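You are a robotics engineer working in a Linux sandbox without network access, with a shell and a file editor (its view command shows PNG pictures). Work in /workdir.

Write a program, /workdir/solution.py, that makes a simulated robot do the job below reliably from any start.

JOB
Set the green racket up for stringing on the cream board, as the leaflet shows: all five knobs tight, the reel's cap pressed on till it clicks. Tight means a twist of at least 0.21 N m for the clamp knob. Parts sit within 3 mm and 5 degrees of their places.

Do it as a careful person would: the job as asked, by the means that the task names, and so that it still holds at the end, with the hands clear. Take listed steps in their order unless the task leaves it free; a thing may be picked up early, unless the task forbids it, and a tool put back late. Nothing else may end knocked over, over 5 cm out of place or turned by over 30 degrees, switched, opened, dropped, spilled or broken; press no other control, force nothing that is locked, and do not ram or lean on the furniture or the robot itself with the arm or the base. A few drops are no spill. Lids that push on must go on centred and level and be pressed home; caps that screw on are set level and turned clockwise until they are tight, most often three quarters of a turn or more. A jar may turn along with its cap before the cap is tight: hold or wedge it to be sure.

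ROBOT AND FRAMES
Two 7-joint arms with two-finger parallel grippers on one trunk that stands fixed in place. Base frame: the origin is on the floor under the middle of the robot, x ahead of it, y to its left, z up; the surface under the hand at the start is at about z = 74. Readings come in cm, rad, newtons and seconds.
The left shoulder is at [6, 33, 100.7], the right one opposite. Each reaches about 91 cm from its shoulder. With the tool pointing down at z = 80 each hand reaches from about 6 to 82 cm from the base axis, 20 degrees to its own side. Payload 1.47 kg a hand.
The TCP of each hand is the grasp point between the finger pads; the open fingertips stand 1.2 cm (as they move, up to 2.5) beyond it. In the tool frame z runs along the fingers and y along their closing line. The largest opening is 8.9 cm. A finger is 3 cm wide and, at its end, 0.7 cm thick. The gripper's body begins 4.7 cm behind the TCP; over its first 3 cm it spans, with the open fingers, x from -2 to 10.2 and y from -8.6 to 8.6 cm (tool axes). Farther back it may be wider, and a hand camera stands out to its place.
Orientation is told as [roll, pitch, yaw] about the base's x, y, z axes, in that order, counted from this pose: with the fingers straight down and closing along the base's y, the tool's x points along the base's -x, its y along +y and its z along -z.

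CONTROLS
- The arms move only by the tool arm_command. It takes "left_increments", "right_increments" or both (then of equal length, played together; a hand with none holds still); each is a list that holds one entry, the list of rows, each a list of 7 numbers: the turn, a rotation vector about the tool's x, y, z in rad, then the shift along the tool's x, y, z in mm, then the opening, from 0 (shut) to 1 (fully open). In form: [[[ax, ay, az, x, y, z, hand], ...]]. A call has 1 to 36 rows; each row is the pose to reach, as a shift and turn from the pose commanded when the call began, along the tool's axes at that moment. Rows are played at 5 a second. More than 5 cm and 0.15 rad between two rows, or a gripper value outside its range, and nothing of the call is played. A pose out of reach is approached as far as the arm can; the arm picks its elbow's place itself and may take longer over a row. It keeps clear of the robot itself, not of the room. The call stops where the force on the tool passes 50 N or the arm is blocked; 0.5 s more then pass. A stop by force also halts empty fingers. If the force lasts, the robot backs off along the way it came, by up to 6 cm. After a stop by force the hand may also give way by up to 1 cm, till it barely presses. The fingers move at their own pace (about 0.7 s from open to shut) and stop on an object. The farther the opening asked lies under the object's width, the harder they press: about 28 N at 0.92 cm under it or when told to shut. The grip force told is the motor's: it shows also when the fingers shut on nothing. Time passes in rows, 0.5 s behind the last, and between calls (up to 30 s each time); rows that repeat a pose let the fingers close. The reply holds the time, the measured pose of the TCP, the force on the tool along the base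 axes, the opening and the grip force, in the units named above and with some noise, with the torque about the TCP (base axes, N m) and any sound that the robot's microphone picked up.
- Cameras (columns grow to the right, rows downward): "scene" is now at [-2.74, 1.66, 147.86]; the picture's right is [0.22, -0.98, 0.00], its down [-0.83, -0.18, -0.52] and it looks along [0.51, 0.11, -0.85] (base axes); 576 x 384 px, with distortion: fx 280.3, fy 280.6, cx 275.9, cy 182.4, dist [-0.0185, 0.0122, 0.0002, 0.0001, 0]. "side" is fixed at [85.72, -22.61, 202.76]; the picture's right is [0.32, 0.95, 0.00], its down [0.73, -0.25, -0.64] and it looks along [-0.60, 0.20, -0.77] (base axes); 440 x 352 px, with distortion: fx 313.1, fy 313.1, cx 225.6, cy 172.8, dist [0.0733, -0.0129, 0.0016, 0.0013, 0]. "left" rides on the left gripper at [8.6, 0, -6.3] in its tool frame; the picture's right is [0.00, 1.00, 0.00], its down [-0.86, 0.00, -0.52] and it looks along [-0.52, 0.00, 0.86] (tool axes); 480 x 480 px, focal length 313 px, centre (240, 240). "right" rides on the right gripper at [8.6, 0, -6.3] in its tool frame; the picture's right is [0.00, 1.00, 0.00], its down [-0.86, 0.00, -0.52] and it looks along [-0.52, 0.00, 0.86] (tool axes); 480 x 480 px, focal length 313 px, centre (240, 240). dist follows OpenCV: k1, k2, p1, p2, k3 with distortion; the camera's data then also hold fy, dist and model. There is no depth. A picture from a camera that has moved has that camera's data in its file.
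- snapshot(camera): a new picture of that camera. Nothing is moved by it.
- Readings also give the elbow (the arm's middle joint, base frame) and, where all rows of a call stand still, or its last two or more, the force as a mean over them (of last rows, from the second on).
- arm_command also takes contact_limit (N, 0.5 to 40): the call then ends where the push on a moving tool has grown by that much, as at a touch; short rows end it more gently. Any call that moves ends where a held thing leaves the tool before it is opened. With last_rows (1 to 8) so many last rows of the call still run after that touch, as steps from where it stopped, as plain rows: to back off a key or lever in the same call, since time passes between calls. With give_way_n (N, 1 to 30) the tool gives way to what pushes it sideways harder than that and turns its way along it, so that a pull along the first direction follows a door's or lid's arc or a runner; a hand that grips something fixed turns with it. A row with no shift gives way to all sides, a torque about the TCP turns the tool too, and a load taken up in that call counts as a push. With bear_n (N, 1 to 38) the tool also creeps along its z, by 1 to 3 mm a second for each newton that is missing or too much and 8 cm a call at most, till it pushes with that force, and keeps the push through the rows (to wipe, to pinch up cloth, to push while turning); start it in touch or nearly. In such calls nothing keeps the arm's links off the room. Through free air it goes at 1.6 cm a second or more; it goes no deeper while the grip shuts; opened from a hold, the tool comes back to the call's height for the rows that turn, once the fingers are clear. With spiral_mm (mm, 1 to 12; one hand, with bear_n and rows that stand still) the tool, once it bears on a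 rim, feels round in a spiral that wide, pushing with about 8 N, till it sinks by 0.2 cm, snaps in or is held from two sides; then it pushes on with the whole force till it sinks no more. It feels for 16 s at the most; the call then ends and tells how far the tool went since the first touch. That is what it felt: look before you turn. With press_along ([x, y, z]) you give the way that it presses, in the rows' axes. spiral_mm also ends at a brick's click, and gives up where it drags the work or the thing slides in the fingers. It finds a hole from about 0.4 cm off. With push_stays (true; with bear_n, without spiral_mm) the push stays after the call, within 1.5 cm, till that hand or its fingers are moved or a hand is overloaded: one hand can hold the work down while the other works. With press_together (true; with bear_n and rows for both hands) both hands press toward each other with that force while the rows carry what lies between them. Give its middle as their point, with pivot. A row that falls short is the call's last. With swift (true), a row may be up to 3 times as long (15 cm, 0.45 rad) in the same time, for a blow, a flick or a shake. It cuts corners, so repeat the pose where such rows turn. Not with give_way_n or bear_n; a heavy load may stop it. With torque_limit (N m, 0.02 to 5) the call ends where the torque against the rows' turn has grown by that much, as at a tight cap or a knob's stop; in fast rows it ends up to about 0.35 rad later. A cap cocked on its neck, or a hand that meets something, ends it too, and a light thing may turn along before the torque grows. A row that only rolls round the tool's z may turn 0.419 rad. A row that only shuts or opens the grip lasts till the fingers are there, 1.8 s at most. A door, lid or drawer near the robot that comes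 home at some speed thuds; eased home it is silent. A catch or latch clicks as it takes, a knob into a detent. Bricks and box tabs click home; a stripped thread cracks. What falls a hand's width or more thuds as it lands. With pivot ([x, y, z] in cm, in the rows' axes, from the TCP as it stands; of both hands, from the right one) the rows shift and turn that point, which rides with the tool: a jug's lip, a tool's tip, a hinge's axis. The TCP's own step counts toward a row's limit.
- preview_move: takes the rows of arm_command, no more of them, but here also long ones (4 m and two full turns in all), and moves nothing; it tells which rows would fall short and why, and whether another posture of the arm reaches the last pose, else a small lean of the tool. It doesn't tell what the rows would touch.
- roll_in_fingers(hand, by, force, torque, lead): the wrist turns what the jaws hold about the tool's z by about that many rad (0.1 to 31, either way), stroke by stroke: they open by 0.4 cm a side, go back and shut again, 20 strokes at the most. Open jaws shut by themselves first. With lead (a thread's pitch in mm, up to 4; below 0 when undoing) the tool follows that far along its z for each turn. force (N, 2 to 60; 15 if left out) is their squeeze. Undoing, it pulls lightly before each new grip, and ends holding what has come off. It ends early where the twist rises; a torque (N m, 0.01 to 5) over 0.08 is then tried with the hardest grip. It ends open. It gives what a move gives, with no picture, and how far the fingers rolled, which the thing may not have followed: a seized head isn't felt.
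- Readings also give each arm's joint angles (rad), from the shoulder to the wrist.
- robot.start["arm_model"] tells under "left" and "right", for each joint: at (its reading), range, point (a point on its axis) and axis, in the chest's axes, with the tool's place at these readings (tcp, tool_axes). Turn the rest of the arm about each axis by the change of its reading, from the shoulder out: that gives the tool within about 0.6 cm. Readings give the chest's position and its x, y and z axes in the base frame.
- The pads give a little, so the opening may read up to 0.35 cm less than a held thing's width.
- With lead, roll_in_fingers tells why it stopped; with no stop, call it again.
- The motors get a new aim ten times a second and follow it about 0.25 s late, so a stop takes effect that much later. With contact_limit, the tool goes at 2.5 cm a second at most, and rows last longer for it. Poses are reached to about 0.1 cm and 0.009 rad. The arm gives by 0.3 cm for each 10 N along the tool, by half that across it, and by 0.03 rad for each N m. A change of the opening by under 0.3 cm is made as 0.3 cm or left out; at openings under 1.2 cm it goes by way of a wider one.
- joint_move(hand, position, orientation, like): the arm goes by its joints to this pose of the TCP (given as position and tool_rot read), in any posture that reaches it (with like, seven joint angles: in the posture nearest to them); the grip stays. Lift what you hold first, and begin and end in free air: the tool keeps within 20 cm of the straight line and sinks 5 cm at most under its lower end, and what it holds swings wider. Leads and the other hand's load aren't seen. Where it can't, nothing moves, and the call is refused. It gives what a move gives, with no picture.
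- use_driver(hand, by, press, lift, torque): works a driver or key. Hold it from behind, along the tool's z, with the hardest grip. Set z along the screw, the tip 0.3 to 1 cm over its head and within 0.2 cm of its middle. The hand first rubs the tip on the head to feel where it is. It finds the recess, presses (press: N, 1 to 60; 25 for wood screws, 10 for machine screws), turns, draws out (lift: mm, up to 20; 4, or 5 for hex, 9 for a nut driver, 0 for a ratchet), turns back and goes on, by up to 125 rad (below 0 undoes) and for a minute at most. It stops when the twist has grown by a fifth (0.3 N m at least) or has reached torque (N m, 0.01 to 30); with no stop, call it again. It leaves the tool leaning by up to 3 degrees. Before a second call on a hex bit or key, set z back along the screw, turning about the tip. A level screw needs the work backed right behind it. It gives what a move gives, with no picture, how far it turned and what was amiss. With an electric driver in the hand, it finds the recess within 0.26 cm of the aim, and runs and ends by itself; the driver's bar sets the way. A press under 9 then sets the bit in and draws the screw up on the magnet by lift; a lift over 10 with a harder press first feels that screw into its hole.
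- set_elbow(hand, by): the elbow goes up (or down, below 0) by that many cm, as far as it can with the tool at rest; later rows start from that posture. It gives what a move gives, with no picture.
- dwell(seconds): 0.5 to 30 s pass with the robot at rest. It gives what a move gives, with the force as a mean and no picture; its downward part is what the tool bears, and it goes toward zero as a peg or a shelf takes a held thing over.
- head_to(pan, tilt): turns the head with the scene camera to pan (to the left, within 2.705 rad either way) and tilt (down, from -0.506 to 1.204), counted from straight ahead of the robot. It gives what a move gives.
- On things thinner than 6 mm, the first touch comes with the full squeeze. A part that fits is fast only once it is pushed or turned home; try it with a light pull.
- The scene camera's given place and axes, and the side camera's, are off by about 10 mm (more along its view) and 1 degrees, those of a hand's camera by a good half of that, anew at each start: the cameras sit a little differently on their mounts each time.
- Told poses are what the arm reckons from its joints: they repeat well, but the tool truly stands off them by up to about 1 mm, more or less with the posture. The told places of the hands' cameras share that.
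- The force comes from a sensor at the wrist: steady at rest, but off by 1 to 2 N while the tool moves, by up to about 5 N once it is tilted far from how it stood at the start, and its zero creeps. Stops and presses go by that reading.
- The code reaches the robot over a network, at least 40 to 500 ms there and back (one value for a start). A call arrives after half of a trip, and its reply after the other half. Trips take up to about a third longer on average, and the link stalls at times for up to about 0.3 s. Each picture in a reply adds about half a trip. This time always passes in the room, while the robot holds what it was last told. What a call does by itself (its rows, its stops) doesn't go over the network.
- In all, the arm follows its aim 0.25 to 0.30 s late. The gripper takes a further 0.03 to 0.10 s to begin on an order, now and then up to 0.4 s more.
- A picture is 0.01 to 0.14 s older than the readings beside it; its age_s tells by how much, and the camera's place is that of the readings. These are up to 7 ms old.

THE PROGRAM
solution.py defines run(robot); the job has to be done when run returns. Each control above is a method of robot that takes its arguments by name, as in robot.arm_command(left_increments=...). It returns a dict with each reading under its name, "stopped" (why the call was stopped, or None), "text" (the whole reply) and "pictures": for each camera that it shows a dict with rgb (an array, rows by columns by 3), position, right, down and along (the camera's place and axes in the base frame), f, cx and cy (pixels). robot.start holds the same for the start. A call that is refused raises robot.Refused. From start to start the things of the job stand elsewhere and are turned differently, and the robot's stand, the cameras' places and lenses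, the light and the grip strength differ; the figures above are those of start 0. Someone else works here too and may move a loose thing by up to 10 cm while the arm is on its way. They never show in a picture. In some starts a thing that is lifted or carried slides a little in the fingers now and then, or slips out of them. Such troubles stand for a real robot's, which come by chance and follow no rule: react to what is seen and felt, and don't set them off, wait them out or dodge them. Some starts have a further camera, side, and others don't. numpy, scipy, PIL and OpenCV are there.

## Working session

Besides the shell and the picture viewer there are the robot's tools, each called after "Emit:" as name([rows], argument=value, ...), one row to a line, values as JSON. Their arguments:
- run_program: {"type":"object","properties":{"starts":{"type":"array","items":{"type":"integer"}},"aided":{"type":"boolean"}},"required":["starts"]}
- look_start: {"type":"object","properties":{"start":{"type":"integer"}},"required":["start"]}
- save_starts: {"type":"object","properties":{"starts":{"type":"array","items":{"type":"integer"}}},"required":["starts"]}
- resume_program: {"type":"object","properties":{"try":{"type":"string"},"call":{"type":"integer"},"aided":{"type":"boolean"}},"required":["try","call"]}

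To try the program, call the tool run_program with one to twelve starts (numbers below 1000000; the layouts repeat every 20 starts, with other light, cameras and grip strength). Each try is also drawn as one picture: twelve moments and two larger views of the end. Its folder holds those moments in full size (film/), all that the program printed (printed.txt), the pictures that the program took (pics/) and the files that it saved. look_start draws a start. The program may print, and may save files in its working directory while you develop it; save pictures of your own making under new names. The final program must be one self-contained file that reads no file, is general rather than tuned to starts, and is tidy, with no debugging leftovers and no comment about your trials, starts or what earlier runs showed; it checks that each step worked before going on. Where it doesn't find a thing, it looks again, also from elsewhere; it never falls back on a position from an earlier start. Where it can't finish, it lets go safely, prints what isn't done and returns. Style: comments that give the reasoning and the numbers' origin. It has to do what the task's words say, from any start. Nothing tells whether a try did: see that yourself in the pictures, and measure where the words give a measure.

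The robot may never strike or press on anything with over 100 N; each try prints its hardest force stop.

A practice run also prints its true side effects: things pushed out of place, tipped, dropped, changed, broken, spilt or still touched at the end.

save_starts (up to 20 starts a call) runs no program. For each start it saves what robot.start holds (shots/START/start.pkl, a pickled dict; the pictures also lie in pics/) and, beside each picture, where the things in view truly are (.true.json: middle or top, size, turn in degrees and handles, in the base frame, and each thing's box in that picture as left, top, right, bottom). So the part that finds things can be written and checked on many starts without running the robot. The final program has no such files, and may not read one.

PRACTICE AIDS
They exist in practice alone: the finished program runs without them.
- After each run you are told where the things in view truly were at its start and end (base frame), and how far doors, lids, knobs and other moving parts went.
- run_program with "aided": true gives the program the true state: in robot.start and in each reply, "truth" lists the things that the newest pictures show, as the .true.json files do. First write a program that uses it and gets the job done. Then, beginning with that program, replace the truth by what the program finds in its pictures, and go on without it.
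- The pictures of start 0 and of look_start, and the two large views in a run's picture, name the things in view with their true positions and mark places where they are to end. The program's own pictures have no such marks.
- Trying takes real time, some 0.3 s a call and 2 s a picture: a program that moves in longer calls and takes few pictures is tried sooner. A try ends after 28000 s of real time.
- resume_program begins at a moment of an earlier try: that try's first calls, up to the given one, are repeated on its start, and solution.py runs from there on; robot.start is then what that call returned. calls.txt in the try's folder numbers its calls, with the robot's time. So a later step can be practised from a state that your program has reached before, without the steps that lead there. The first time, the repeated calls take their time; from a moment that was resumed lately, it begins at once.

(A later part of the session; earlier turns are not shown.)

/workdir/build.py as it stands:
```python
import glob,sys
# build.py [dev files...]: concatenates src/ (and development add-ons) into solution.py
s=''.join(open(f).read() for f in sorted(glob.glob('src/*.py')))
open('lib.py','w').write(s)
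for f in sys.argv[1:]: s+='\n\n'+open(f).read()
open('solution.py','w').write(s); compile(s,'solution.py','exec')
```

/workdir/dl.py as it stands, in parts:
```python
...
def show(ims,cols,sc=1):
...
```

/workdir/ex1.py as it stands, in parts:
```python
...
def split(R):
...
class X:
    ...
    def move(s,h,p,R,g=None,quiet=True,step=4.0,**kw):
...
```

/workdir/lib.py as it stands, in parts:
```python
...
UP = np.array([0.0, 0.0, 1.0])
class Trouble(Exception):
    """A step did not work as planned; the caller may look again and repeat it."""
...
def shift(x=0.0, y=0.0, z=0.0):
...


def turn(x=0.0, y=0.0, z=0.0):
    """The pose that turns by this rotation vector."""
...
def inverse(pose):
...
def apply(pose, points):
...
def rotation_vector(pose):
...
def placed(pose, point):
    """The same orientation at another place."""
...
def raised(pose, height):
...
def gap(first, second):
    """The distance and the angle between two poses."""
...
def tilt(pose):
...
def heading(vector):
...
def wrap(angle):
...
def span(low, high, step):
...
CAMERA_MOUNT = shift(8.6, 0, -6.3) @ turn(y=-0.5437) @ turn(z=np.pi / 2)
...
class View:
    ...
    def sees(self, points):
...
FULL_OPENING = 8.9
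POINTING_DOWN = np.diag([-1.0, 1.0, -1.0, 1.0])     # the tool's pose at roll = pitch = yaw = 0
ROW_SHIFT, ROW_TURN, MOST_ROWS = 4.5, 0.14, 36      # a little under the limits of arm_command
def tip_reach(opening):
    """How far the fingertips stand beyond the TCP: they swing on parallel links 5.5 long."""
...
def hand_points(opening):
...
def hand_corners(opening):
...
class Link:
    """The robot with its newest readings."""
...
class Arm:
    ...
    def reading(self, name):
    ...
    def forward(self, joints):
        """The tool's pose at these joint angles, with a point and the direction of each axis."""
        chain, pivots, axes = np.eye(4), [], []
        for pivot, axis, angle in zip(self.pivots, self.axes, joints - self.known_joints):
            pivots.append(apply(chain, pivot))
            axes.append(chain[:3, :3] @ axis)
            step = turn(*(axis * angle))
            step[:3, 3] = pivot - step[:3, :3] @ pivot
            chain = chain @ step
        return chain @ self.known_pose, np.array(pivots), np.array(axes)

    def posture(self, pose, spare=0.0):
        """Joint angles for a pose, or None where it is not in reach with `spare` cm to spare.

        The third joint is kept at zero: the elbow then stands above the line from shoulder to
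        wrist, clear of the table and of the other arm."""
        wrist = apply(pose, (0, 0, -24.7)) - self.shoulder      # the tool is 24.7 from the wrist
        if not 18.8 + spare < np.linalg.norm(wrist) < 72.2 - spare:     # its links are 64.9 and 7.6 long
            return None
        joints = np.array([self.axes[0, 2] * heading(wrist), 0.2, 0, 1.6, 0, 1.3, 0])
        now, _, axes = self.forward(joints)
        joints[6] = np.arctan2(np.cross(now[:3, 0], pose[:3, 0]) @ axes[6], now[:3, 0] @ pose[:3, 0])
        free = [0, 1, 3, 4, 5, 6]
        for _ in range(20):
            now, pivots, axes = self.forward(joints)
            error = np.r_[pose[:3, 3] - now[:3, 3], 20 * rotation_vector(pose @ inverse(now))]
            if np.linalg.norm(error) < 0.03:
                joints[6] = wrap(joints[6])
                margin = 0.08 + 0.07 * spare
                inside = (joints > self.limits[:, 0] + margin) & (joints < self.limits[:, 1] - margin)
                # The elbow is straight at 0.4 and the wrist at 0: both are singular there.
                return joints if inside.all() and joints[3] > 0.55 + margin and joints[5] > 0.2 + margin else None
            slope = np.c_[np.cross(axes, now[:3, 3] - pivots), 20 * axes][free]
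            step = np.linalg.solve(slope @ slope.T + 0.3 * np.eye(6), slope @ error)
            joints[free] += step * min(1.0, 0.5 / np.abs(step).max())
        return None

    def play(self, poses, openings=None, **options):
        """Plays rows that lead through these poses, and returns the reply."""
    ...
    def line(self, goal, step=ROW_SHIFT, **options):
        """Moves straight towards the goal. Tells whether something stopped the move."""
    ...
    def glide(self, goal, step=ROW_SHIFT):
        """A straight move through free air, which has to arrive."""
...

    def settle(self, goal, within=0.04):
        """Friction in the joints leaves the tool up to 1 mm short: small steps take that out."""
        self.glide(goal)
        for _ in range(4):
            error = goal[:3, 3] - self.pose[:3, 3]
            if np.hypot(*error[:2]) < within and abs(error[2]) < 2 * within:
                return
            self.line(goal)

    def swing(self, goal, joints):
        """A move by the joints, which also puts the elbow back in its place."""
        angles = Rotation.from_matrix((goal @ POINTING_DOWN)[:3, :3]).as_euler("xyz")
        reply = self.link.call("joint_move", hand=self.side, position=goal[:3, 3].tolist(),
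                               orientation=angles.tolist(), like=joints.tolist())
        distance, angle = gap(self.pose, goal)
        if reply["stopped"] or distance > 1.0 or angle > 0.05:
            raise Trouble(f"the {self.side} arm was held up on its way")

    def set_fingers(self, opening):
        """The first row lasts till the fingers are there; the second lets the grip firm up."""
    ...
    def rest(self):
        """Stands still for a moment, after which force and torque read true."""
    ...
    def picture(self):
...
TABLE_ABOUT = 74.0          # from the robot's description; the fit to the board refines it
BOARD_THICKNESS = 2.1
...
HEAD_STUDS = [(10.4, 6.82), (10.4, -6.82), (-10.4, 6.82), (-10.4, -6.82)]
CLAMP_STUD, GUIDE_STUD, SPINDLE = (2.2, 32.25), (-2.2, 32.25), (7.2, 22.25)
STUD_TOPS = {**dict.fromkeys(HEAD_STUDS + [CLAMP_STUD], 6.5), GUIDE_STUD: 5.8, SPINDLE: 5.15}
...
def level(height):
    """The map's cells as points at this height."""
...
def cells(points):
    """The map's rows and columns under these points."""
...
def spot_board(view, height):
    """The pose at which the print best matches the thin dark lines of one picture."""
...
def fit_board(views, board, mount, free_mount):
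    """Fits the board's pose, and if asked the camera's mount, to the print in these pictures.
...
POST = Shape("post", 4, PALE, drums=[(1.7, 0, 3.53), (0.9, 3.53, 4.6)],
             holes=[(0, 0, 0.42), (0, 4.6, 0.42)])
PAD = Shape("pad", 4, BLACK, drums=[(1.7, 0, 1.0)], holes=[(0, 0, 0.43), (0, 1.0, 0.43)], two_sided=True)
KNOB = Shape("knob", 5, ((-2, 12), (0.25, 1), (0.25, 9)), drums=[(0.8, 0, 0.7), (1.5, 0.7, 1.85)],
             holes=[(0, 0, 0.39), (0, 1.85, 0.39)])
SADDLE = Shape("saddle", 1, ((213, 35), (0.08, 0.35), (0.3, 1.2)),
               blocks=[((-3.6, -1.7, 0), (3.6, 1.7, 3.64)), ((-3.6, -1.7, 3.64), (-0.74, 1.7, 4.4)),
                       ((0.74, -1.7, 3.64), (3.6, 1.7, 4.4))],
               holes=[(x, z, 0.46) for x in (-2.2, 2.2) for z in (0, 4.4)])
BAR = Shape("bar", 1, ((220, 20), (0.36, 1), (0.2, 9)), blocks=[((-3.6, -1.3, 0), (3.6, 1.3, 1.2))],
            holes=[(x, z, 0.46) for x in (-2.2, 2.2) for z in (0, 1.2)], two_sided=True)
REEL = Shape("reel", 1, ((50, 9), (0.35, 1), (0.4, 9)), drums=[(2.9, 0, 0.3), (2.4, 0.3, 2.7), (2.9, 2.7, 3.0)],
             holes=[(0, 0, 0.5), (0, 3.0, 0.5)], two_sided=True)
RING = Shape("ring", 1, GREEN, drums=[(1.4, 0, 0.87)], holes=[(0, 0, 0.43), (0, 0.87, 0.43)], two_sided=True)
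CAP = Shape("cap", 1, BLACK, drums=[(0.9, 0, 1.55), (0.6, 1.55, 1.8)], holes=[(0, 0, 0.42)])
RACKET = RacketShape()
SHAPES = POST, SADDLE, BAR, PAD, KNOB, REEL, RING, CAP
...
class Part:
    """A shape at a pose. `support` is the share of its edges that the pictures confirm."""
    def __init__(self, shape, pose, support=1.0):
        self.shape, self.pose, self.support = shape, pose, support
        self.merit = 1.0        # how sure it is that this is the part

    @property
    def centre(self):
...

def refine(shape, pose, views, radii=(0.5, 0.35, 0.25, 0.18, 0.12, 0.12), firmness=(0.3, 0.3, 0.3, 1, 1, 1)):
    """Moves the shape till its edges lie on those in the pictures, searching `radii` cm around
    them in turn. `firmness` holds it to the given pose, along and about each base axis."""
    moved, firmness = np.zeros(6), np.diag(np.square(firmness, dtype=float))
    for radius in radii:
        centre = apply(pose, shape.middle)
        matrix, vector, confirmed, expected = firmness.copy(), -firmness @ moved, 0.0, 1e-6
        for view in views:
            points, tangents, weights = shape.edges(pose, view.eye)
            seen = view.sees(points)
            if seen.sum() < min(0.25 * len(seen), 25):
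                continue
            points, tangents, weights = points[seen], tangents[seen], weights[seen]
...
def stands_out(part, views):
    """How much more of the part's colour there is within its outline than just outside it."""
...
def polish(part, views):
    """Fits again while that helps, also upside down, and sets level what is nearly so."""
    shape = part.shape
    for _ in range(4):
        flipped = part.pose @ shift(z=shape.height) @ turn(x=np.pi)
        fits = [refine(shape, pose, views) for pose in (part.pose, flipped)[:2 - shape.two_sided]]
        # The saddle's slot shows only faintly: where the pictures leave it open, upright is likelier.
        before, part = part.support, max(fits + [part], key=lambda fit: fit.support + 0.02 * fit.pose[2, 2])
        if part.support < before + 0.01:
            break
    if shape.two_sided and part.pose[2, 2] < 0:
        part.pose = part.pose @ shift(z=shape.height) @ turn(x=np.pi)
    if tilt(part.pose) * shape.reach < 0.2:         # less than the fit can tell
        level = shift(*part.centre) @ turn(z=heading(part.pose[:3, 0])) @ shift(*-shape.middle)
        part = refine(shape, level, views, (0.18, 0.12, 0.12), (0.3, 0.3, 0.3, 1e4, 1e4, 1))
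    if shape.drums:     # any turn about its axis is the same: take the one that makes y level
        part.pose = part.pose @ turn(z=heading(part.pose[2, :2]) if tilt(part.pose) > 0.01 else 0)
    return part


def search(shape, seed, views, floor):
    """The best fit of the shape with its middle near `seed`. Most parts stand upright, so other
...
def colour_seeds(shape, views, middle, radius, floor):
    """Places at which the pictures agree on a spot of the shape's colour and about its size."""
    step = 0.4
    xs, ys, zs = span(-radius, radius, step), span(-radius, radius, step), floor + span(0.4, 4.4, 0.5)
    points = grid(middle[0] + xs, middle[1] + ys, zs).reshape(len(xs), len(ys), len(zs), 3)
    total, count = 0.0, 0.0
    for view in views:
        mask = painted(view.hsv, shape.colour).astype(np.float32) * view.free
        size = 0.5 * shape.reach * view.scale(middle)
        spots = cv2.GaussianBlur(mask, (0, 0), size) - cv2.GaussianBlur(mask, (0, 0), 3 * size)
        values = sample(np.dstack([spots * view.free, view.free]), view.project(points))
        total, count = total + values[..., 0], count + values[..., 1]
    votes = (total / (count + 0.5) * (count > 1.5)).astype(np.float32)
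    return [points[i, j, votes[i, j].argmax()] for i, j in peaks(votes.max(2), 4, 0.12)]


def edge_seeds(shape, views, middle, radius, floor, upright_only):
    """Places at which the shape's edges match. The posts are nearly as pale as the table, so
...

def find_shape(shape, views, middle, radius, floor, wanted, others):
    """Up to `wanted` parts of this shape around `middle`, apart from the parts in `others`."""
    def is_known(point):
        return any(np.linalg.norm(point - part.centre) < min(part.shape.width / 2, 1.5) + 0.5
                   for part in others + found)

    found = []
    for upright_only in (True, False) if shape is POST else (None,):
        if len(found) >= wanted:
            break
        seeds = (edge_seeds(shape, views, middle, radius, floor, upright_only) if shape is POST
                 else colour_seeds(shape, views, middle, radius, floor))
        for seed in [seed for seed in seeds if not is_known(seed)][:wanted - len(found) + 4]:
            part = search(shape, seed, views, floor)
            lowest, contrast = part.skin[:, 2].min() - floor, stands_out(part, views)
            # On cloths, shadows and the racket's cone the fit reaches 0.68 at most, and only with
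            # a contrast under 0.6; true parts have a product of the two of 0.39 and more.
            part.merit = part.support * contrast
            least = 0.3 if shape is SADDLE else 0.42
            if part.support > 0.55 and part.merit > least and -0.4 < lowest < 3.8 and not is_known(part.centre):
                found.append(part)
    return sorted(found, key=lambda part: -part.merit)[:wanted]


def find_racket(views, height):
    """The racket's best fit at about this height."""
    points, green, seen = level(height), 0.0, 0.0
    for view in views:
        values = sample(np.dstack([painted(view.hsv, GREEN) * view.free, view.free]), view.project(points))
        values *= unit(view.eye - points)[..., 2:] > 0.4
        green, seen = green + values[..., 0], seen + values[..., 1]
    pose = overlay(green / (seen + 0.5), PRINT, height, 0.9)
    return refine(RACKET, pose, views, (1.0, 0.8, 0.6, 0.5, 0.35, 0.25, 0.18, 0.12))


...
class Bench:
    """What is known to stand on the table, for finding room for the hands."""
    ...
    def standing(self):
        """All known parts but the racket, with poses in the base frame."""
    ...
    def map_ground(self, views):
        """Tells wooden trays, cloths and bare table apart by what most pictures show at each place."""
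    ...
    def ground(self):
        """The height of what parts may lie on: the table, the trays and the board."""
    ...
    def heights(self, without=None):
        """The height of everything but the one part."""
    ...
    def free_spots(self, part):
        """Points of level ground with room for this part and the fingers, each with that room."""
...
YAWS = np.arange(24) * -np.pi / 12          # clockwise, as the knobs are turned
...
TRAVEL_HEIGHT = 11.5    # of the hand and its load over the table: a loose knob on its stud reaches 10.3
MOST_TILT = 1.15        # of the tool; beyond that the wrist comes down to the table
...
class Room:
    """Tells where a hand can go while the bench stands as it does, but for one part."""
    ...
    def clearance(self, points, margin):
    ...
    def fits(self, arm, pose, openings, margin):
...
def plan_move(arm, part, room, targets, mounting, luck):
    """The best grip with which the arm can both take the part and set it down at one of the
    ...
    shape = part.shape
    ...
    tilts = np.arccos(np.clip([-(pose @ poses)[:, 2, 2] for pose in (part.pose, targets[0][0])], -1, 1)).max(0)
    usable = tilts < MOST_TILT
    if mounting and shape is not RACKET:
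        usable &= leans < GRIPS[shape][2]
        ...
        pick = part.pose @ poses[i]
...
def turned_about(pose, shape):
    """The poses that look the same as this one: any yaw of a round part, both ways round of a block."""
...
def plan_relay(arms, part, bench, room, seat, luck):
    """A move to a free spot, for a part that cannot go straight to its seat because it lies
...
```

```bash
cd /workdir && python3 - <<'E'
s=open('src/20_arm.py').read()
s=s.replace("# its links are 64.9 and 7.6 long","# 72.5 with the arm stretched")
a=s.index('    def settle('); b=s.index('    def swing(')
s=s[:a]+'''    def settle(self, goal, within=0.04, within_angle=0.01):
        """Friction in the joints leaves the tool up to 1 mm short: small steps take that out."""
        self.glide(goal)
        for _ in range(4):
            error = goal[:3, 3] - self.pose[:3, 3]
            if np.hypot(*error[:2]) < within and abs(error[2]) < 2 * within and gap(self.pose, goal)[1] < within_angle:
                return
            self.line(goal)

    def feel(self, goal, step=0.4, force=6.0):
        """A slow straight move that ends at a touch. Tells whether it was ended so."""
        return self.line(goal, step, contact_limit=force)

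    def bear(self, force, rows, **options):
        """Presses straight down with this force, and returns the reply."""
        return self.play([self.pose] * rows, bear_n=force, press_along=(-self.pose[2, :3]).tolist(), **options)

    def spin(self, angle, step, point, **options):
        """Turns the tool about the vertical through a point, anticlockwise from above, by at most
        `step` in a row. Tells whether something stopped the move."""
        axis, pivot = self.pose[2, :3], apply(inverse(self.pose), point)
        if step > ROW_TURN:     # such rows may only roll round the tool's own axis
            axis = np.array([0.0, 0.0, -1.0])
        else:
            options["pivot"] = pivot.tolist()
        rows = [[*map(float, axis * turned), 0.0, 0.0, 0.0, float(self.opening / FULL_OPENING)]
                for turned in span(0, angle, step)[1:]]
        return self.link.call("arm_command", **{f"{self.side}_increments": [rows]}, **options)["stopped"] is not None

'''+s[b:]
open('src/20_arm.py','w').write(s)

s=open('src/45_seeing.py').read()
s=s.replace('''def refine(shape, pose, views, radii=(0.5, 0.35, 0.25, 0.18, 0.12, 0.12), firmness=(0.3, 0.3, 0.3, 1, 1, 1)):
    """Moves the shape till its edges lie on those in the pictures, searching `radii` cm around
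    them in turn. `firmness` holds it to the given pose, along and about each base axis."""
    moved, firmness = np.zeros(6), np.diag(np.square(firmness, dtype=float))
''','''# How firmly a fit is held to its first guess along and about x, y and z, in pixels for a cm or a rad.
FREE, ON_LEVEL = (0.3, 0.3, 0.3, 1, 1, 1), (0.3, 0.3, 0.3, 1e4, 1e4, 1)
SLIDING = 0.3, 0.3, 1e3, 1e4, 1e4, 1


def refine(shape, pose, views, radii=(0.5, 0.35, 0.25, 0.18, 0.12, 0.12), firmness=FREE, frame=np.eye(4)):
    """Moves the shape till its edges lie on those in the pictures, searching `radii` cm around
    them in turn. The firmness is meant along the axes of `frame`."""
    axes = np.kron(np.eye(2), frame[:3, :3]) * firmness
    moved, firmness = np.zeros(6), axes @ axes.T
''')
s=s.replace("(0.3, 0.3, 0.3, 1e4, 1e4, 1))\n    if shape.drums","ON_LEVEL)\n    if shape.drums")
s=s.replace("floor + span(0.4, 4.4, 0.5)","floor + span(0.4, 7.6, 0.6)")
a=s.index('def find_shape'); b=s.index('def find_racket')
s=s[:a]+'''def is_believable(part, views):
    """On cloths, shadows and the racket's cone the support reaches 0.68 at most, and only with a
    contrast under 0.6. The saddle's grey differs least from that of a shadow."""
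    part.merit = part.support * stands_out(part, views) + 0.12 * (part.shape is SADDLE)
    return part.support > 0.55 and part.merit > 0.42


'''+s[b:]
open('src/45_seeing.py','w').write(s)

s=open('src/50_bench.py').read()
s+='''
    def spare(self, shape):
        """How many parts of this shape are not mounted yet."""
        return shape.count - sum(part.shape is shape for part in self.mounted)

    def lying(self, shape):
        return [part for part in self.loose if part.shape is shape]

    def take_stock(self, views, middle, radius):
        """Brings the list of loose parts up to date with these pictures."""
        for part in list(self.loose):
            if np.hypot(*(part.centre - middle)[:2]) < radius and sum(view.sees(part.centre) for view in views) > 1:
                self.loose.remove(part)
                fit = polish(refine(part.shape, part.pose, views), views)
                if is_believable(fit, views):
                    self.loose.append(fit)
        for shape in SHAPES:
            for upright_only in (True, False) if shape is POST else (False,):
                wanted = self.spare(shape) - sum(part.merit > 0.55 for part in self.lying(shape))
                if wanted <= 0:
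                    break
                seeds = (edge_seeds(shape, views, middle, radius, self.floor, upright_only) if shape is POST
                         else colour_seeds(shape, views, middle, radius, self.floor))
                for seed in [seed for seed in seeds if not self.is_taken(seed)][:wanted + 4]:
                    part = search(shape, seed, views, self.floor)
                    if is_believable(part, views) and not self.is_taken(part.centre) and self.is_borne(part):
                        self.loose.append(part)
                for part in sorted(self.lying(shape), key=lambda part: -part.merit)[self.spare(shape):]:
                    self.loose.remove(part)

    def is_taken(self, point):
        """Whether a known part fills this point."""
        return any(np.linalg.norm(part.skin - point, axis=1).min() < 0.3 or np.linalg.norm(part.centre - point) < 1.0
                   for part in self.standing())

    def is_borne(self, part):
        """Whether the part rests on something, rather than hanging in the air or sunk in the table."""
        skin = part.skin
        return skin[:, 2].min() > self.floor - 0.4 and (skin[:, 2] - self.heights()[cells(skin)]).min() < 1.0
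'''
open('src/50_bench.py','w').write(s)

s=open('src/60_plan.py').read()
s=s.replace('''    usable = tilts < MOST_TILT
''','''    usable = (tilts < MOST_TILT) & (np.linalg.norm((part.pose @ poses @ (0, 0, -24.7, 1))[:, :3] - arm.shoulder, axis=1) < 72)
    if mounting:    # spares the search where the seat is out of reach however the tool is turned
        usable &= np.hypot(*(targets[0][0][:3, 3] - arm.shoulder)[:2]) < 72 + 23 * np.sin(tilts) + 35 * (shape is RACKET)
''')
open('src/60_plan.py','w').write(s)
E
cat > src/70_crew.py <<'E'


# ---------------------------------------------------------------------- moving and looking

def viewpoint(target, distance, azimuth, slant):
    """The tool's pose from which its camera looks at the target, `slant` off the vertical. The
    target then lies 0.14 under the picture's middle, clear of the fingers."""
    tool = turn(z=azimuth + np.pi) @ turn(y=0.40 - slant) @ POINTING_DOWN
    eye = target + distance * apply(turn(z=azimuth) @ turn(y=slant), UP)
    return placed(tool, eye - tool[:3, :3] @ CAMERA_MOUNT[:3, 3])


# Sets of views, each as (azimuth from the line shoulder to target, slant).
CALIBRATION_VIEWS = (-2.6, 0.65), (-1.6, 0.0), (-0.5, 0.6), (0.5, 0.0), (1.6, 0.65), (2.6, 0.1)
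SURVEY_VIEWS = (-2.4, 0.5), (-0.9, 0.5), (0.0, 0.05), (0.9, 0.5), (2.4, 0.5)
CLOSE_VIEWS = (-2.1, 0.5), (0.0, 0.4), (2.1, 0.5)


class Crew:
    """Both arms, of which one works while the other waits out of the way."""

    def __init__(self, robot):
        self.link = Link(robot)
        self.arms = [Arm(self.link, "left"), Arm(self.link, "right")]
        self.parked = set()
        self.load = None        # the part in the working hand, with its pose in the tool's frame
        # Until the board is seen, only its height is of use: it is put in the middle of the reach.
        self.bench = Bench(shift(50, 0, TABLE_ABOUT + BOARD_THICKNESS), [arm.shoulder for arm in self.arms])

    def nearest_first(self, point):
        return sorted(self.arms, key=lambda arm: np.linalg.norm(point - arm.shoulder))

    def outline(self, arm):
        """Points of the hand and its load, in the tool's frame."""
        opening = round(arm.opening, 1)
        load = [self.load.skin[::9]] if self.load and arm not in self.parked else []
        return np.vstack([hand_corners(opening), hand_points(opening)[::7]] + load)

    def aloft(self, arm, pose, extra=0.0):
        """The pose, raised as far as is needed to pass over everything on the table."""
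        lowest = apply(pose, self.outline(arm))[:, 2].min()
        return raised(pose, max(self.bench.floor + TRAVEL_HEIGHT + extra - lowest, 0))

    def call_up(self, arm):
        for other in self.arms:
            if other is not arm:
                self.park(other)
        self.parked.discard(arm)

    def park(self, arm):
        if arm not in self.parked:
            self.cross(arm, shift(28, np.sign(arm.shoulder[1]) * 58, 105) @ turn(z=np.pi) @ POINTING_DOWN)
            self.parked.add(arm)

    def travel(self, arm, goal):
        self.call_up(arm)
        self.cross(arm, goal)

    def cross(self, arm, goal):
        """Rises, swings across by the joints, and comes straight down to the goal. Where the swing
        would dip or pass too near the leaflet, it is made higher up or nearer to the robot."""
        arm.glide(self.aloft(arm, arm.pose))
        room, points = Room(self.bench), self.outline(arm)
        for extra, back in (0, 0), (4, 0), (3, 8), (3, 16), (8, 24):
            stops = [shift(x=-back) @ self.aloft(arm, pose, extra) for pose in (arm.pose, goal) if extra]
            route = [(stop, arm.posture(stop)) for stop in stops + [self.aloft(arm, goal)]]
            if route[-1][1] is None:
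                raise Trouble(f"a place is out of the {arm.side} arm's reach")
            route = [(stop, joints) for stop, joints in route if joints is not None]
            postures = [arm.reading("joint angles")] + [joints for _, joints in route]
            passed = np.array([apply(arm.forward(first + share * (second - first))[0], points)
                               for first, second in itertools.pairwise(postures) for share in span(0.05, 1, 0.05)])
            if room.clearance(passed, 0.2).min() > 0.5 and passed[..., 2].min() > room.floor + TRAVEL_HEIGHT - 2.5:
                break
        else:
            raise Trouble(f"no clear way was found for the {arm.side} arm")
        for stop, joints in route:
            arm.swing(stop, joints)
        arm.glide(goal)

    def look_around(self, arm, target, distance, angles):
        """Takes pictures of the target from those of these sides that the arm can get to."""
        room, outward, poses = Room(self.bench), heading(target - arm.shoulder), []
        for azimuth, slant in angles:
            options = (viewpoint(target, distance, outward + azimuth + aside, slant * share)
                       for aside in (0, 0.3, -0.3, 0.7, -0.7) for share in (1, 0.6, 0.3))
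            pose = next((pose for pose in options if room.fits(arm, pose, (FULL_OPENING,), 0.8)), None)
            if pose is not None:
                poses.append(pose)
        # In this order the wrist winds through its range once.
        poses.sort(key=lambda pose: arm.posture(pose)[6], reverse=bool(arm.reading("joint angles")[6] > 0))
        views = []
        for pose in poses:
            try:
                self.call_up(arm)
                if arm.opening < FULL_OPENING and not self.load:
                    arm.glide(self.aloft(arm, arm.pose))
                    arm.set_fingers(FULL_OPENING)
                self.cross(arm, pose)
                views.append(arm.picture())
            except Trouble as trouble:
                print("A view was left out:", trouble)
        return views

    def find_board(self):
        """Looks for the board from high up, first straight ahead and then to the sides."""
        arm, height = self.arms[0], self.bench.board[2, 3]
        for x, y in (52, 8), (40, 22), (60, -6), (38, -8), (64, 24):
            for view in self.look_around(arm, np.array([x, y, height]), 46, [(0.0, -0.1)]):
                board, _, share = fit_board([view], spot_board(view, height), arm.mount, False)
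                if share > 0.6:         # 0.7 and more on the board, 0.47 at most elsewhere
                    self.bench.board = board
                    return
        raise Trouble("the board was not found")

    def calibrate(self, arm):
        """Finds the board in this arm's own reckoning, and with it the seat of the arm's camera."""
        views = self.look_around(arm, self.bench.board[:3, 3], 29, CALIBRATION_VIEWS)
        if len(views) < 4:
            raise Trouble(f"the {arm.side} arm has too few views of the board")
        board, mount, share = fit_board(views, self.bench.board, arm.mount, True)
        if share < 0.6:
            raise Trouble("the board is not where it was first seen")
        self.bench.board = arm.board = board
        arm.mount = mount
        return views

    def follow_board(self, arm):
        """Checks whether the board has been moved, and if so moves all that is known of it along."""
        views = self.look_around(arm, arm.board[:3, 3], 34, CLOSE_VIEWS)
        if len(views) > 1:
            guesses = [arm.board] + [spot_board(view, arm.board[2, 3]) for view in views[:2]]
            board, _, share = max((fit_board(views, guess, arm.mount, False) for guess in guesses),
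                                  key=lambda fit: fit[2])
            if share > 0.4:             # what is mounted hides some of the print
                change = board @ inverse(arm.board)
                for holder in self.arms + [self.bench]:
                    holder.board = change @ holder.board

    def survey(self, middle, radius, angles=SURVEY_VIEWS):
        """Looks over a part of the table, and notes what lies there."""
        middle = np.r_[middle[:2], self.bench.floor + 1.0]
        for arm in self.nearest_first(middle):
            views = self.look_around(arm, middle, 12 + radius, angles)
            if len(views) > 1:
                self.bench.map_ground(views)
                self.bench.take_stock(views, middle, radius)
                return views
        return []
E
cat > src/80_handling.py <<'E'


# ------------------------------------------------------------------------- handling the parts

KNOB_LEAD = 0.125       # of the thread
KNOB_FREE_TURN = 31.0   # a knob turns by 37 to 38 from the stud's tip till it is tight
KNOB_TWIST = 0.31       # N m: half as much again as is asked, and less than the weakest grip passes on


class Hands(Crew):
    """Takes parts up and puts them down."""

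    def load_pose(self, arm):
        return arm.pose @ self.load.pose

    def take(self, plan):
        """Grips the part and lifts it."""
        arm, part = plan.arm, plan.part
        self.call_up(arm)
        arm.glide(self.aloft(arm, arm.pose))
        arm.set_fingers(plan.opening)
        pick = part.pose @ plan.grip
        tips = apply(pick, hand_corners(round(plan.opening, 1)))[:, 2].min()
        top = part.pose[2, 3] + 0.4 if part.shape is RACKET else part.skin[:, 2].max()
        # A loose part that has been moved under the hand reaches up to 5.4: below that, go by feel.
        self.travel(arm, raised(pick, max(top + 1.5, self.bench.floor + 6.2) - tips))
        if top + 1.8 < self.bench.floor + 6.2 and arm.feel(raised(pick, top + 1.5 - tips), 0.5):
            raise Trouble(f"something was in the way above a {part.shape.name}")
        self.confirm(arm, part)
        pick = part.pose @ plan.grip
        if arm.feel(pick) and arm.pose[2, 3] > pick[2, 3] + 0.15:
            raise Trouble(f"something was in the way beside a {part.shape.name}")
        if gap(arm.pose, pick)[0] > 0.06:
            arm.line(pick)
        arm.set_fingers(0.0)
        if not -0.5 < arm.width - plan.width < 0.3:     # the pads and the rubber parts give a little
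            raise Trouble(f"the grip on a {part.shape.name} was {arm.width:.1f} wide")
        # The fingers centre the part and square it to themselves; across them it stays as it lay.
        off = inverse(arm.pose) @ pick
        self.load = Part(part.shape, shift(off[0, 3], 0, off[2, 3]) @ turn(y=rotation_vector(off)[1]) @ inverse(plan.grip))
        self.load.width = arm.width
        self.bench.forget(part)
        arm.glide(raised(arm.pose, 1.5), 0.75)
        arm.glide(self.aloft(arm, arm.pose), 2.5)

    def confirm(self, arm, part):
        """A last look from close by, since anything loose may have been moved in the meantime."""
        view = arm.picture()
        # Of the racket only the shaft is in sight, which tells no more than where it lies sideways.
        firmness, frame = ((0.3, 1e3, 1e3, 1e4, 1e4, 300), part.pose) if part.shape is RACKET else (SLIDING, np.eye(4))
        fit = refine(part.shape, part.pose, [view], firmness=firmness, frame=frame)
        if fit.support < 0.45 or gap(fit.pose, part.pose)[0] > 0.6:
            raise Trouble(f"a {part.shape.name} was not where it had been seen")
        part.pose = fit.pose

    def check_load(self, arm):
        """Looks whether the part is still in the fingers, and how far it has slid in them."""
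        view = arm.picture()
        if arm.width < self.load.width - 0.45:
            raise Trouble(f"a {self.load.shape.name} slipped out of the fingers")
        expected = view.tool @ self.load.pose
        fit = refine(self.load.shape, expected, [view], (0.8, 0.6, 0.4, 0.25, 0.18, 0.12, 0.12),
                     (15, 1e3, 8, 1e4, 40, 1e4), view.tool)
        before = refine(self.load.shape, expected, [view], (0.12,), (1e4,) * 6)
        # One picture tells depth to about 0.1 only, so a smaller change is not believed.
        if gap(fit.pose, expected)[0] > 0.12 and fit.support > before.support + 0.08:
            self.load.pose = inverse(view.tool) @ fit.pose

    def bring(self, arm, goal, height):
        """Carries the load to a place `height` above its goal, and checks it there."""
        self.travel(arm, raised(goal, height) @ inverse(self.load.pose))
        self.check_load(arm)

    def let_go(self, arm, opening, rise):
        arm.set_fingers(opening)
        self.load = None
        arm.glide(raised(arm.pose, rise), 1.5)

    def set_down(self, arm, goal, opening):
        """Puts the load down on level ground."""
        shape = self.load.shape
        self.bring(arm, goal, 3.0)
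        if not arm.feel(raised(goal, -0.6) @ inverse(self.load.pose), 0.3, 4.0):
            raise Trouble(f"a {shape.name} met no ground where it was to be put down")
        part = Part(shape, placed(goal, (*self.load_pose(arm)[:2, 3], goal[2, 3])))
        self.bench.loose.append(part)
        self.let_go(arm, opening, 4.0)

    def slide_on(self, arm, goal, tip, slack):
        """Lowers the load over its stud, whose tip is `tip` above the goal, till it is within
        `slack` of the goal."""
        def tool(height):
            return raised(goal, height) @ inverse(self.load.pose)

        def height():
            return self.load_pose(arm)[2, 3] - goal[2, 3]

        for attempt in range(3):
            if attempt == 2:
                before = arm.board
                self.follow_board(arm)
                goal = arm.board @ inverse(before) @ goal
            if attempt != 1:
                self.bring(arm, goal, tip + 1.8)
            arm.settle(tool(tip + 0.45))
            if not arm.feel(tool(-0.5), 0.25):
                arm.glide(tool(tip + 1.8), 1.5)
                self.check_load(arm)
                continue
            # A bore that is only 0.3 to 0.6 mm wider than the stud often catches on the tip's chamfer.
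            if height() > slack:
                arm.bear(8.0, 3, spiral_mm=4.0)
            if abs(height()) < slack:
                return goal
            arm.line(raised(arm.pose, tip + 1.8 - height()), 1.0)
            self.check_load(arm)
        raise Trouble(f"a {self.load.shape.name} did not go over its stud")

    def start_thread(self, arm, plan, goal):
        """Turns the knob that rests on its stud till a light pull no longer lifts it."""
        start, sweep = arm.pose, min(plan.sweep, 2.6)
        for _ in range(3):
            arm.spin(-sweep, 0.13, self.load_pose(arm)[:3, 3], bear_n=4.0)
            down = arm.pose
            if arm.feel(raised(down, 0.7), 0.1, 4.0) and arm.pose[2, 3] < down[2, 3] + 0.25:
                return sweep
            arm.settle(raised(start, 0.7))
            arm.feel(raised(start, -0.4), 0.2, 4.0)
            arm.bear(8.0, 3, spiral_mm=3.0)
        raise Trouble("a knob did not catch its thread")

    def tighten(self, arm, plan, start, axis, turned):
        """Screws the knob down in strokes, each of which begins at the tool's pose `start`, less the
        way that the thread has gone. `axis` is a point on the stud's axis."""
        upright = tilt(start @ POINTING_DOWN) < 0.04 and np.hypot(*(start[:3, 3] - axis)[:2]) < 0.15
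        opening = KNOB.width + 1.1

        def grip_anew():
            arm.set_fingers(opening)
            goal = raised(start, -KNOB_LEAD * min(turned, 38) / (2 * np.pi))
            back = (heading(goal[:3, 1]) - heading(arm.pose[:3, 1]) + 0.3) % (2 * np.pi) - 0.3
            if abs(back) > 0.05:
                arm.spin(back, 0.4 if upright else 0.13, axis)
            arm.settle(goal, 0.05)
            idle = self.twist(arm, axis)
            arm.set_fingers(0.0)
            return idle

        while turned < 60:
            grip_anew()
            before, free = heading(arm.pose[:3, 1]), KNOB_FREE_TURN - turned
            # A fast stroke stops too late to be trusted near the end of the thread.
            fast = upright and free > 1.5
            sweep = min(plan.sweep, free if fast else 3.4)
            met = arm.spin(-sweep, 0.4 if fast else 0.1 if free < 1.5 else 0.13, axis, torque_limit=0.15)
            turned += (before - heading(arm.pose[:3, 1]) + 0.3) % (2 * np.pi) - 0.3
            if met and self.nip_up(arm, axis, grip_anew()):
                return
        raise Trouble("a knob did not get tight")

    @staticmethod
    def twist(arm, axis):
        """The torque on the hand about the vertical through `axis`, at rest."""
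        arm.rest()
        return (arm.reading("torque") + np.cross((arm.pose[:3, 3] - axis) / 100, arm.reading("ft_force")))[2]

    def nip_up(self, arm, axis, idle):
        """Turns on in small steps, weighing the twist after each. A stop by torque cannot be used
        for this: the hand backs off after it, and takes the knob along."""
        most = 0.0
        for step in range(24):
            arm.spin(-0.035, 0.1, axis)
            twist = self.twist(arm, axis) - idle
            most = max(most, twist)
            if twist > KNOB_TWIST or (most > 0.26 and twist < most - 0.06):     # or the fingers ride over the lobes
                return True
            if step > 10 and most < 0.08:
                break
        return False

    def press_cap(self, arm, top):
        """Presses on the cap's dome with the shut fingertips till it clicks. Held by its sides, it
        would slide in the fingers first."""
        room = Room(self.bench)
        outward = heading(top - arm.shoulder) + np.pi
        options = (shift(*top) @ turn(z=outward + yaw) @ turn(y=lean) @ POINTING_DOWN @ shift(z=-tip_reach(0.0))
                   for lean in (0, 0.1, -0.1, 0.2, -0.2) for yaw in sorted(wrap(YAWS), key=abs))
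        touch = next((pose for pose in options if room.fits(arm, raised(pose, 1.2), (0.0,), 0.4)), None)
        if touch is None:
            raise Trouble("there is no room to press the cap")
        arm.glide(self.aloft(arm, arm.pose))
        arm.set_fingers(0.0)
        self.travel(arm, raised(touch, 2.0))
        arm.settle(raised(touch, 1.5))
        if not arm.feel(raised(touch, -0.6), 0.2, 5.0):
            raise Trouble("the cap was not felt under the fingertips")
        clicked = any("snap" in str(arm.bear(force, 8).get("heard")) for force in (10, 16, 22, 30, 38))
        for _ in range(0 if clicked else 4):    # 38 N is the most that can be asked for; the arm gives 0.03 for each N
            clicked = "snap" in str(arm.play([raised(arm.pose, -0.08)] * 3).get("heard"))
            if clicked:
                break
        arm.line(raised(arm.pose, 3.0), 1.0)
        if not clicked:
            raise Trouble("the cap did not click")
E
cat > src/90_job.py <<'E'


# --------------------------------------------------------------------------------- the job

# The leaflet's steps: each part with its stud (for two holes, the middle between their studs) and
# the height of its underside over the board. The racket goes in after the saddle.
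CLAMP = (0.0, CLAMP_STUD[1])
BEFORE_RACKET = [(POST, HEAD_STUDS, 0.0), (SADDLE, [CLAMP], 0.0)]
AFTER_RACKET = [(BAR, [CLAMP], 4.4), (PAD, HEAD_STUDS, 4.6), (KNOB, HEAD_STUDS + [CLAMP_STUD], 5.6),
                (REEL, [SPINDLE], 0.0), (RING, [SPINDLE], 3.0), (CAP, [SPINDLE], 3.9)]
RACKET_SEAT = shift(z=4.0)      # the frame lies on the posts' shoulders
# Where to look, in the board's frame: past both its ends first, where the parts are laid out.
LOOKOUTS = (6, 50), (-1, -34), (16, 30), (0, 10), (14, -20), (2, 68), (0, -52)


class Job(Hands):
    def __init__(self, robot):
        super().__init__(robot)
        self.random = np.random.default_rng(0)

    def luck(self, failures):
        return lambda count: min(failures, 3) * 0.5 * self.random.random(count)

    def get_bearings(self):
        """Finds the board, calibrates each camera on it, and looks at that arm's end of the table."""
        for arm, lookout in zip(self.arms, LOOKOUTS):
            for attempt in range(3):
                try:
                    if attempt or arm is self.arms[0]:
                        self.find_board()
                    views = self.calibrate(arm)
                    break
                except Trouble as trouble:
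                    if attempt == 2:
                        raise
                    print("Looking again:", trouble)
            views += self.survey(apply(self.bench.board, (*lookout, 0)), 24)
        self.note_racket(views, self.bench.floor + 3.15)
        if self.bench.racket is None:
            self.seek_racket()
        self.bench.rest = self.bench.racket.pose

    def note_racket(self, views, height):
        racket = find_racket(views, height) if len(views) > 1 else None
        self.bench.racket = racket if racket and racket.support > 0.5 else None

    def seek_racket(self, head=None):
        """Looks at the racket's head where it should be, then behind the board and on it."""
        places = [apply(self.bench.board, place) for place in ((20, -28, 1.05), (0, 0, 4.0), (20, -10, 1.05), (10, -15, 4.0))]
        for place in ([] if head is None else [head]) + places:
            for arm in self.nearest_first(place):
                self.note_racket(self.look_around(arm, place, 33, SURVEY_VIEWS), place[2])
                if self.bench.racket:
                    return
        raise Trouble("the racket was not found")

    def seek(self, shape):
        """Looks over one stretch of the table after the other till a part of this shape turns up."""
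        for lookout in LOOKOUTS:
            if not self.bench.lying(shape):
                self.survey(apply(self.bench.board, (*lookout, 0)), 22)
        if not self.bench.lying(shape):
            raise Trouble(f"no {shape.name} was found")

    def choose(self, shape, seat, failures):
        """The plan that takes a part to the seat or, failing that, one that brings a part nearer to
        it. Tells which of the two it is."""
        arms = self.nearest_first(seat[:3, 3])
        parts = sorted(self.bench.lying(shape), key=lambda part: (
            round(tilt(part.pose), 1), np.linalg.norm(part.centre - arms[0].shoulder)))
        if tilt(parts[0].pose) > 0.01 and not parts[0].is_inspected:
            parts[0].is_inspected = True
            self.inspect(parts[0])
        for part in parts:
            room = Room(self.bench, part)
            # A knob has to meet its thread squarely, and only the table sets it quite level.
            if shape is KNOB and tilt(part.pose) > 0.01:
                continue
            plans = [plan_move(arm, part, room, [turned_about(seat, shape)], True, self.luck(failures))
                     for arm in self.arms]
            if any(plans):      # a change of arms takes time, and a short stroke takes many
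                return min(filter(None, plans), key=lambda plan: plan.cost + 0.7 * (plan.arm in self.parked)
                           - 0.25 * plan.sweep * (shape is KNOB)), True
        for part in parts:
            plan = plan_relay(self.arms, part, self.bench, Room(self.bench, part), seat, self.luck(failures))
            if plan:
                return plan, False
        self.survey(parts[0].centre, 14)
        raise Trouble(f"no way was found to take a {shape.name}")

    def inspect(self, part):
        """Closer pictures of a part that lies askew tell its lean more exactly."""
        views = self.look_around(self.nearest_first(part.centre)[0], part.centre, 21, CLOSE_VIEWS)
        if len(views) > 1:
            fit = polish(refine(part.shape, part.pose, views), views)
            if is_believable(fit, views):
                part.pose = fit.pose

    def mount(self, shape, stud, height):
        """Puts a part on its stud, trying again after any trouble."""
        seat, failures = shift(*stud, height), 0
        for _ in range(12):
            plan = None
            try:
                if not self.bench.lying(shape):
                    self.seek(shape)
                plan, is_direct = self.choose(shape, self.bench.board @ seat, failures)
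                self.take(plan)
                if not is_direct:
                    self.set_down(plan.arm, plan.goal, plan.opening)
                    continue
                self.fit_on(plan, STUD_TOPS.get(stud, 6.5) - height, seat)
                return
            except Trouble as trouble:
                print(f"Trying again with a {shape.name}:", trouble)
                failures += 1
                if self.is_filled(seat):
                    raise
                if plan:
                    self.recover(plan)
                if self.adopt(shape, seat):
                    return
                if failures == 6:
                    break
        raise Trouble(f"a {shape.name} could not be mounted")

    def is_filled(self, seat):
        return any(np.allclose(part.pose[:3, 3], seat[:3, 3]) for part in self.bench.mounted)

    def adopt(self, shape, seat):
        """Takes a part that has dropped into its seat as mounted, unless there is more to do to it."""
        for part in self.bench.lying(shape) if shape not in (KNOB, CAP) else []:
            if np.linalg.norm((part.pose - self.bench.board @ seat)[:3, 3]) < 0.28 and tilt(part.pose) < 0.08:
                self.bench.forget(part)
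                self.bench.mounted.append(Part(shape, seat))
                return True
        return False

    def fit_on(self, plan, tip, seat):
        """Takes the load from above the table to its seat, and does what else is to be done to it."""
        arm, shape = plan.arm, plan.part.shape
        goal = arm.board @ inverse(self.bench.board) @ plan.goal
        if shape is KNOB:
            # Its thread meets the stud's 0.23 under the tip.
            goal = self.slide_on(arm, raised(goal, tip - 0.25), 0.25, 0.17)
            start = arm.pose
            axis = self.load_pose(arm)[:3, 3]
            turned = self.start_thread(arm, plan, goal)
            self.bench.mounted.append(Part(shape, seat))
            self.load = None
            self.tighten(arm, plan, start, axis, turned)
            self.let_go(arm, plan.opening, 4.0)
            return
        goal = self.slide_on(arm, goal, tip, 0.45 if shape is CAP else 0.3)
        self.let_go(arm, plan.opening, max(tip, shape.height) + 1.5)
        if refine(shape, goal, [arm.picture()], (0.2, 0.15, 0.12), (3, 3, 1e3, 1e4, 1e4, 100)).support < 0.35:
            raise Trouble(f"a {shape.name} was not seen on its stud")
        self.bench.mounted.append(Part(shape, seat))
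        if shape is CAP:
            self.press_cap(arm, apply(goal, (0, 0, CAP.height)))

    def recover(self, plan):
        """Frees the hand after a mishap, and looks where things are now."""
        arm, shape = plan.arm, plan.part.shape
        if self.load and arm.width > self.load.width - 0.45:
            try:
                arm.glide(self.aloft(arm, arm.pose), 1.5)
                self.put_aside(arm, plan)
                return
            except Trouble as trouble:
                print("While putting it aside:", trouble)
        where = arm.pose[:3, 3] if self.load or plan.part not in self.bench.loose else plan.part.centre
        self.load = None
        self.bench.forget(plan.part)
        arm.set_fingers(max(plan.opening, min(arm.width + 0.6, FULL_OPENING)))
        arm.line(self.aloft(arm, arm.pose), 1.5)
        self.survey(where, 16)

    def put_aside(self, arm, plan):
        """Puts the load down on the nearest free spot, the way up that it is."""
        part, room = Part(self.load.shape, self.load_pose(arm)), Room(self.bench)
        spots = sorted(self.bench.free_spots(part), key=lambda spot: np.linalg.norm(spot[0] - part.centre) - 3 * min(spot[1], 6))
        lift = part.centre[2] - part.skin[:, 2].min()
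        for (point, _), yaw in itertools.product(spots[:30], sorted(wrap(YAWS), key=abs)):
            goal = shift(*(point + lift * UP)) @ turn(z=yaw) @ shift(*-part.centre) @ part.pose
            if room.fits(arm, goal @ inverse(self.load.pose), (plan.opening, plan.width), 0.4):
                return self.set_down(arm, goal, plan.opening)
        raise Trouble("there is no free spot")

    def mount_racket(self):
        """Lays the racket between the posts' necks. They leave it 0.12 each way, so it may come to
        lie on one of them; it is then taken up again and moved by what the pictures show."""
        nudge = np.eye(4)
        for failures in range(7):
            plan = None
            try:
                if self.bench.racket is None:
                    self.seek_racket()
                racket, seat = self.bench.racket, self.bench.board @ RACKET_SEAT
                room = Room(self.bench, racket)
                plans = [plan_move(arm, racket, room, [[seat]], True, self.luck(failures)) for arm in self.arms]
                if not any(plans):
                    self.bench.racket = None
                    raise Trouble("no way was found to take the racket")
                plan = min(filter(None, plans), key=lambda plan: plan.cost)
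                arm = plan.arm
                self.take(plan)
                self.lay_racket(arm, nudge @ arm.board @ RACKET_SEAT, plan.opening)
                misfit = self.racket_misfit()
                if np.abs(misfit[:, 2]).max() < 0.3 and np.abs(misfit[:, :2]).max() < 0.3:
                    self.bench.racket = Part(RACKET, self.bench.board @ RACKET_SEAT)
                    return
                print("The racket is not seated yet; it is off by", np.abs(misfit).max(0).round(2))
            except Trouble as trouble:
                print("Trying again with the racket:", trouble)
                if plan:
                    self.free_from_racket(plan)
        raise Trouble("the racket could not be laid in")

    def lay_racket(self, arm, seat, opening):
        """Carries the racket over in a straight line, so that it does not swing round."""
        def tool(height):
            return raised(seat, height) @ inverse(self.load.pose)

        arm.glide(self.aloft(arm, tool(0)), 2.5)
        arm.glide(tool(3.6), 1.5)       # the frame is then just above the studs
        self.check_load(arm)
        arm.settle(tool(3.6), 0.06, 0.003)
        if not arm.feel(tool(1.4), 0.3, 4.0):
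            arm.settle(tool(1.4), 0.03, 0.0015)
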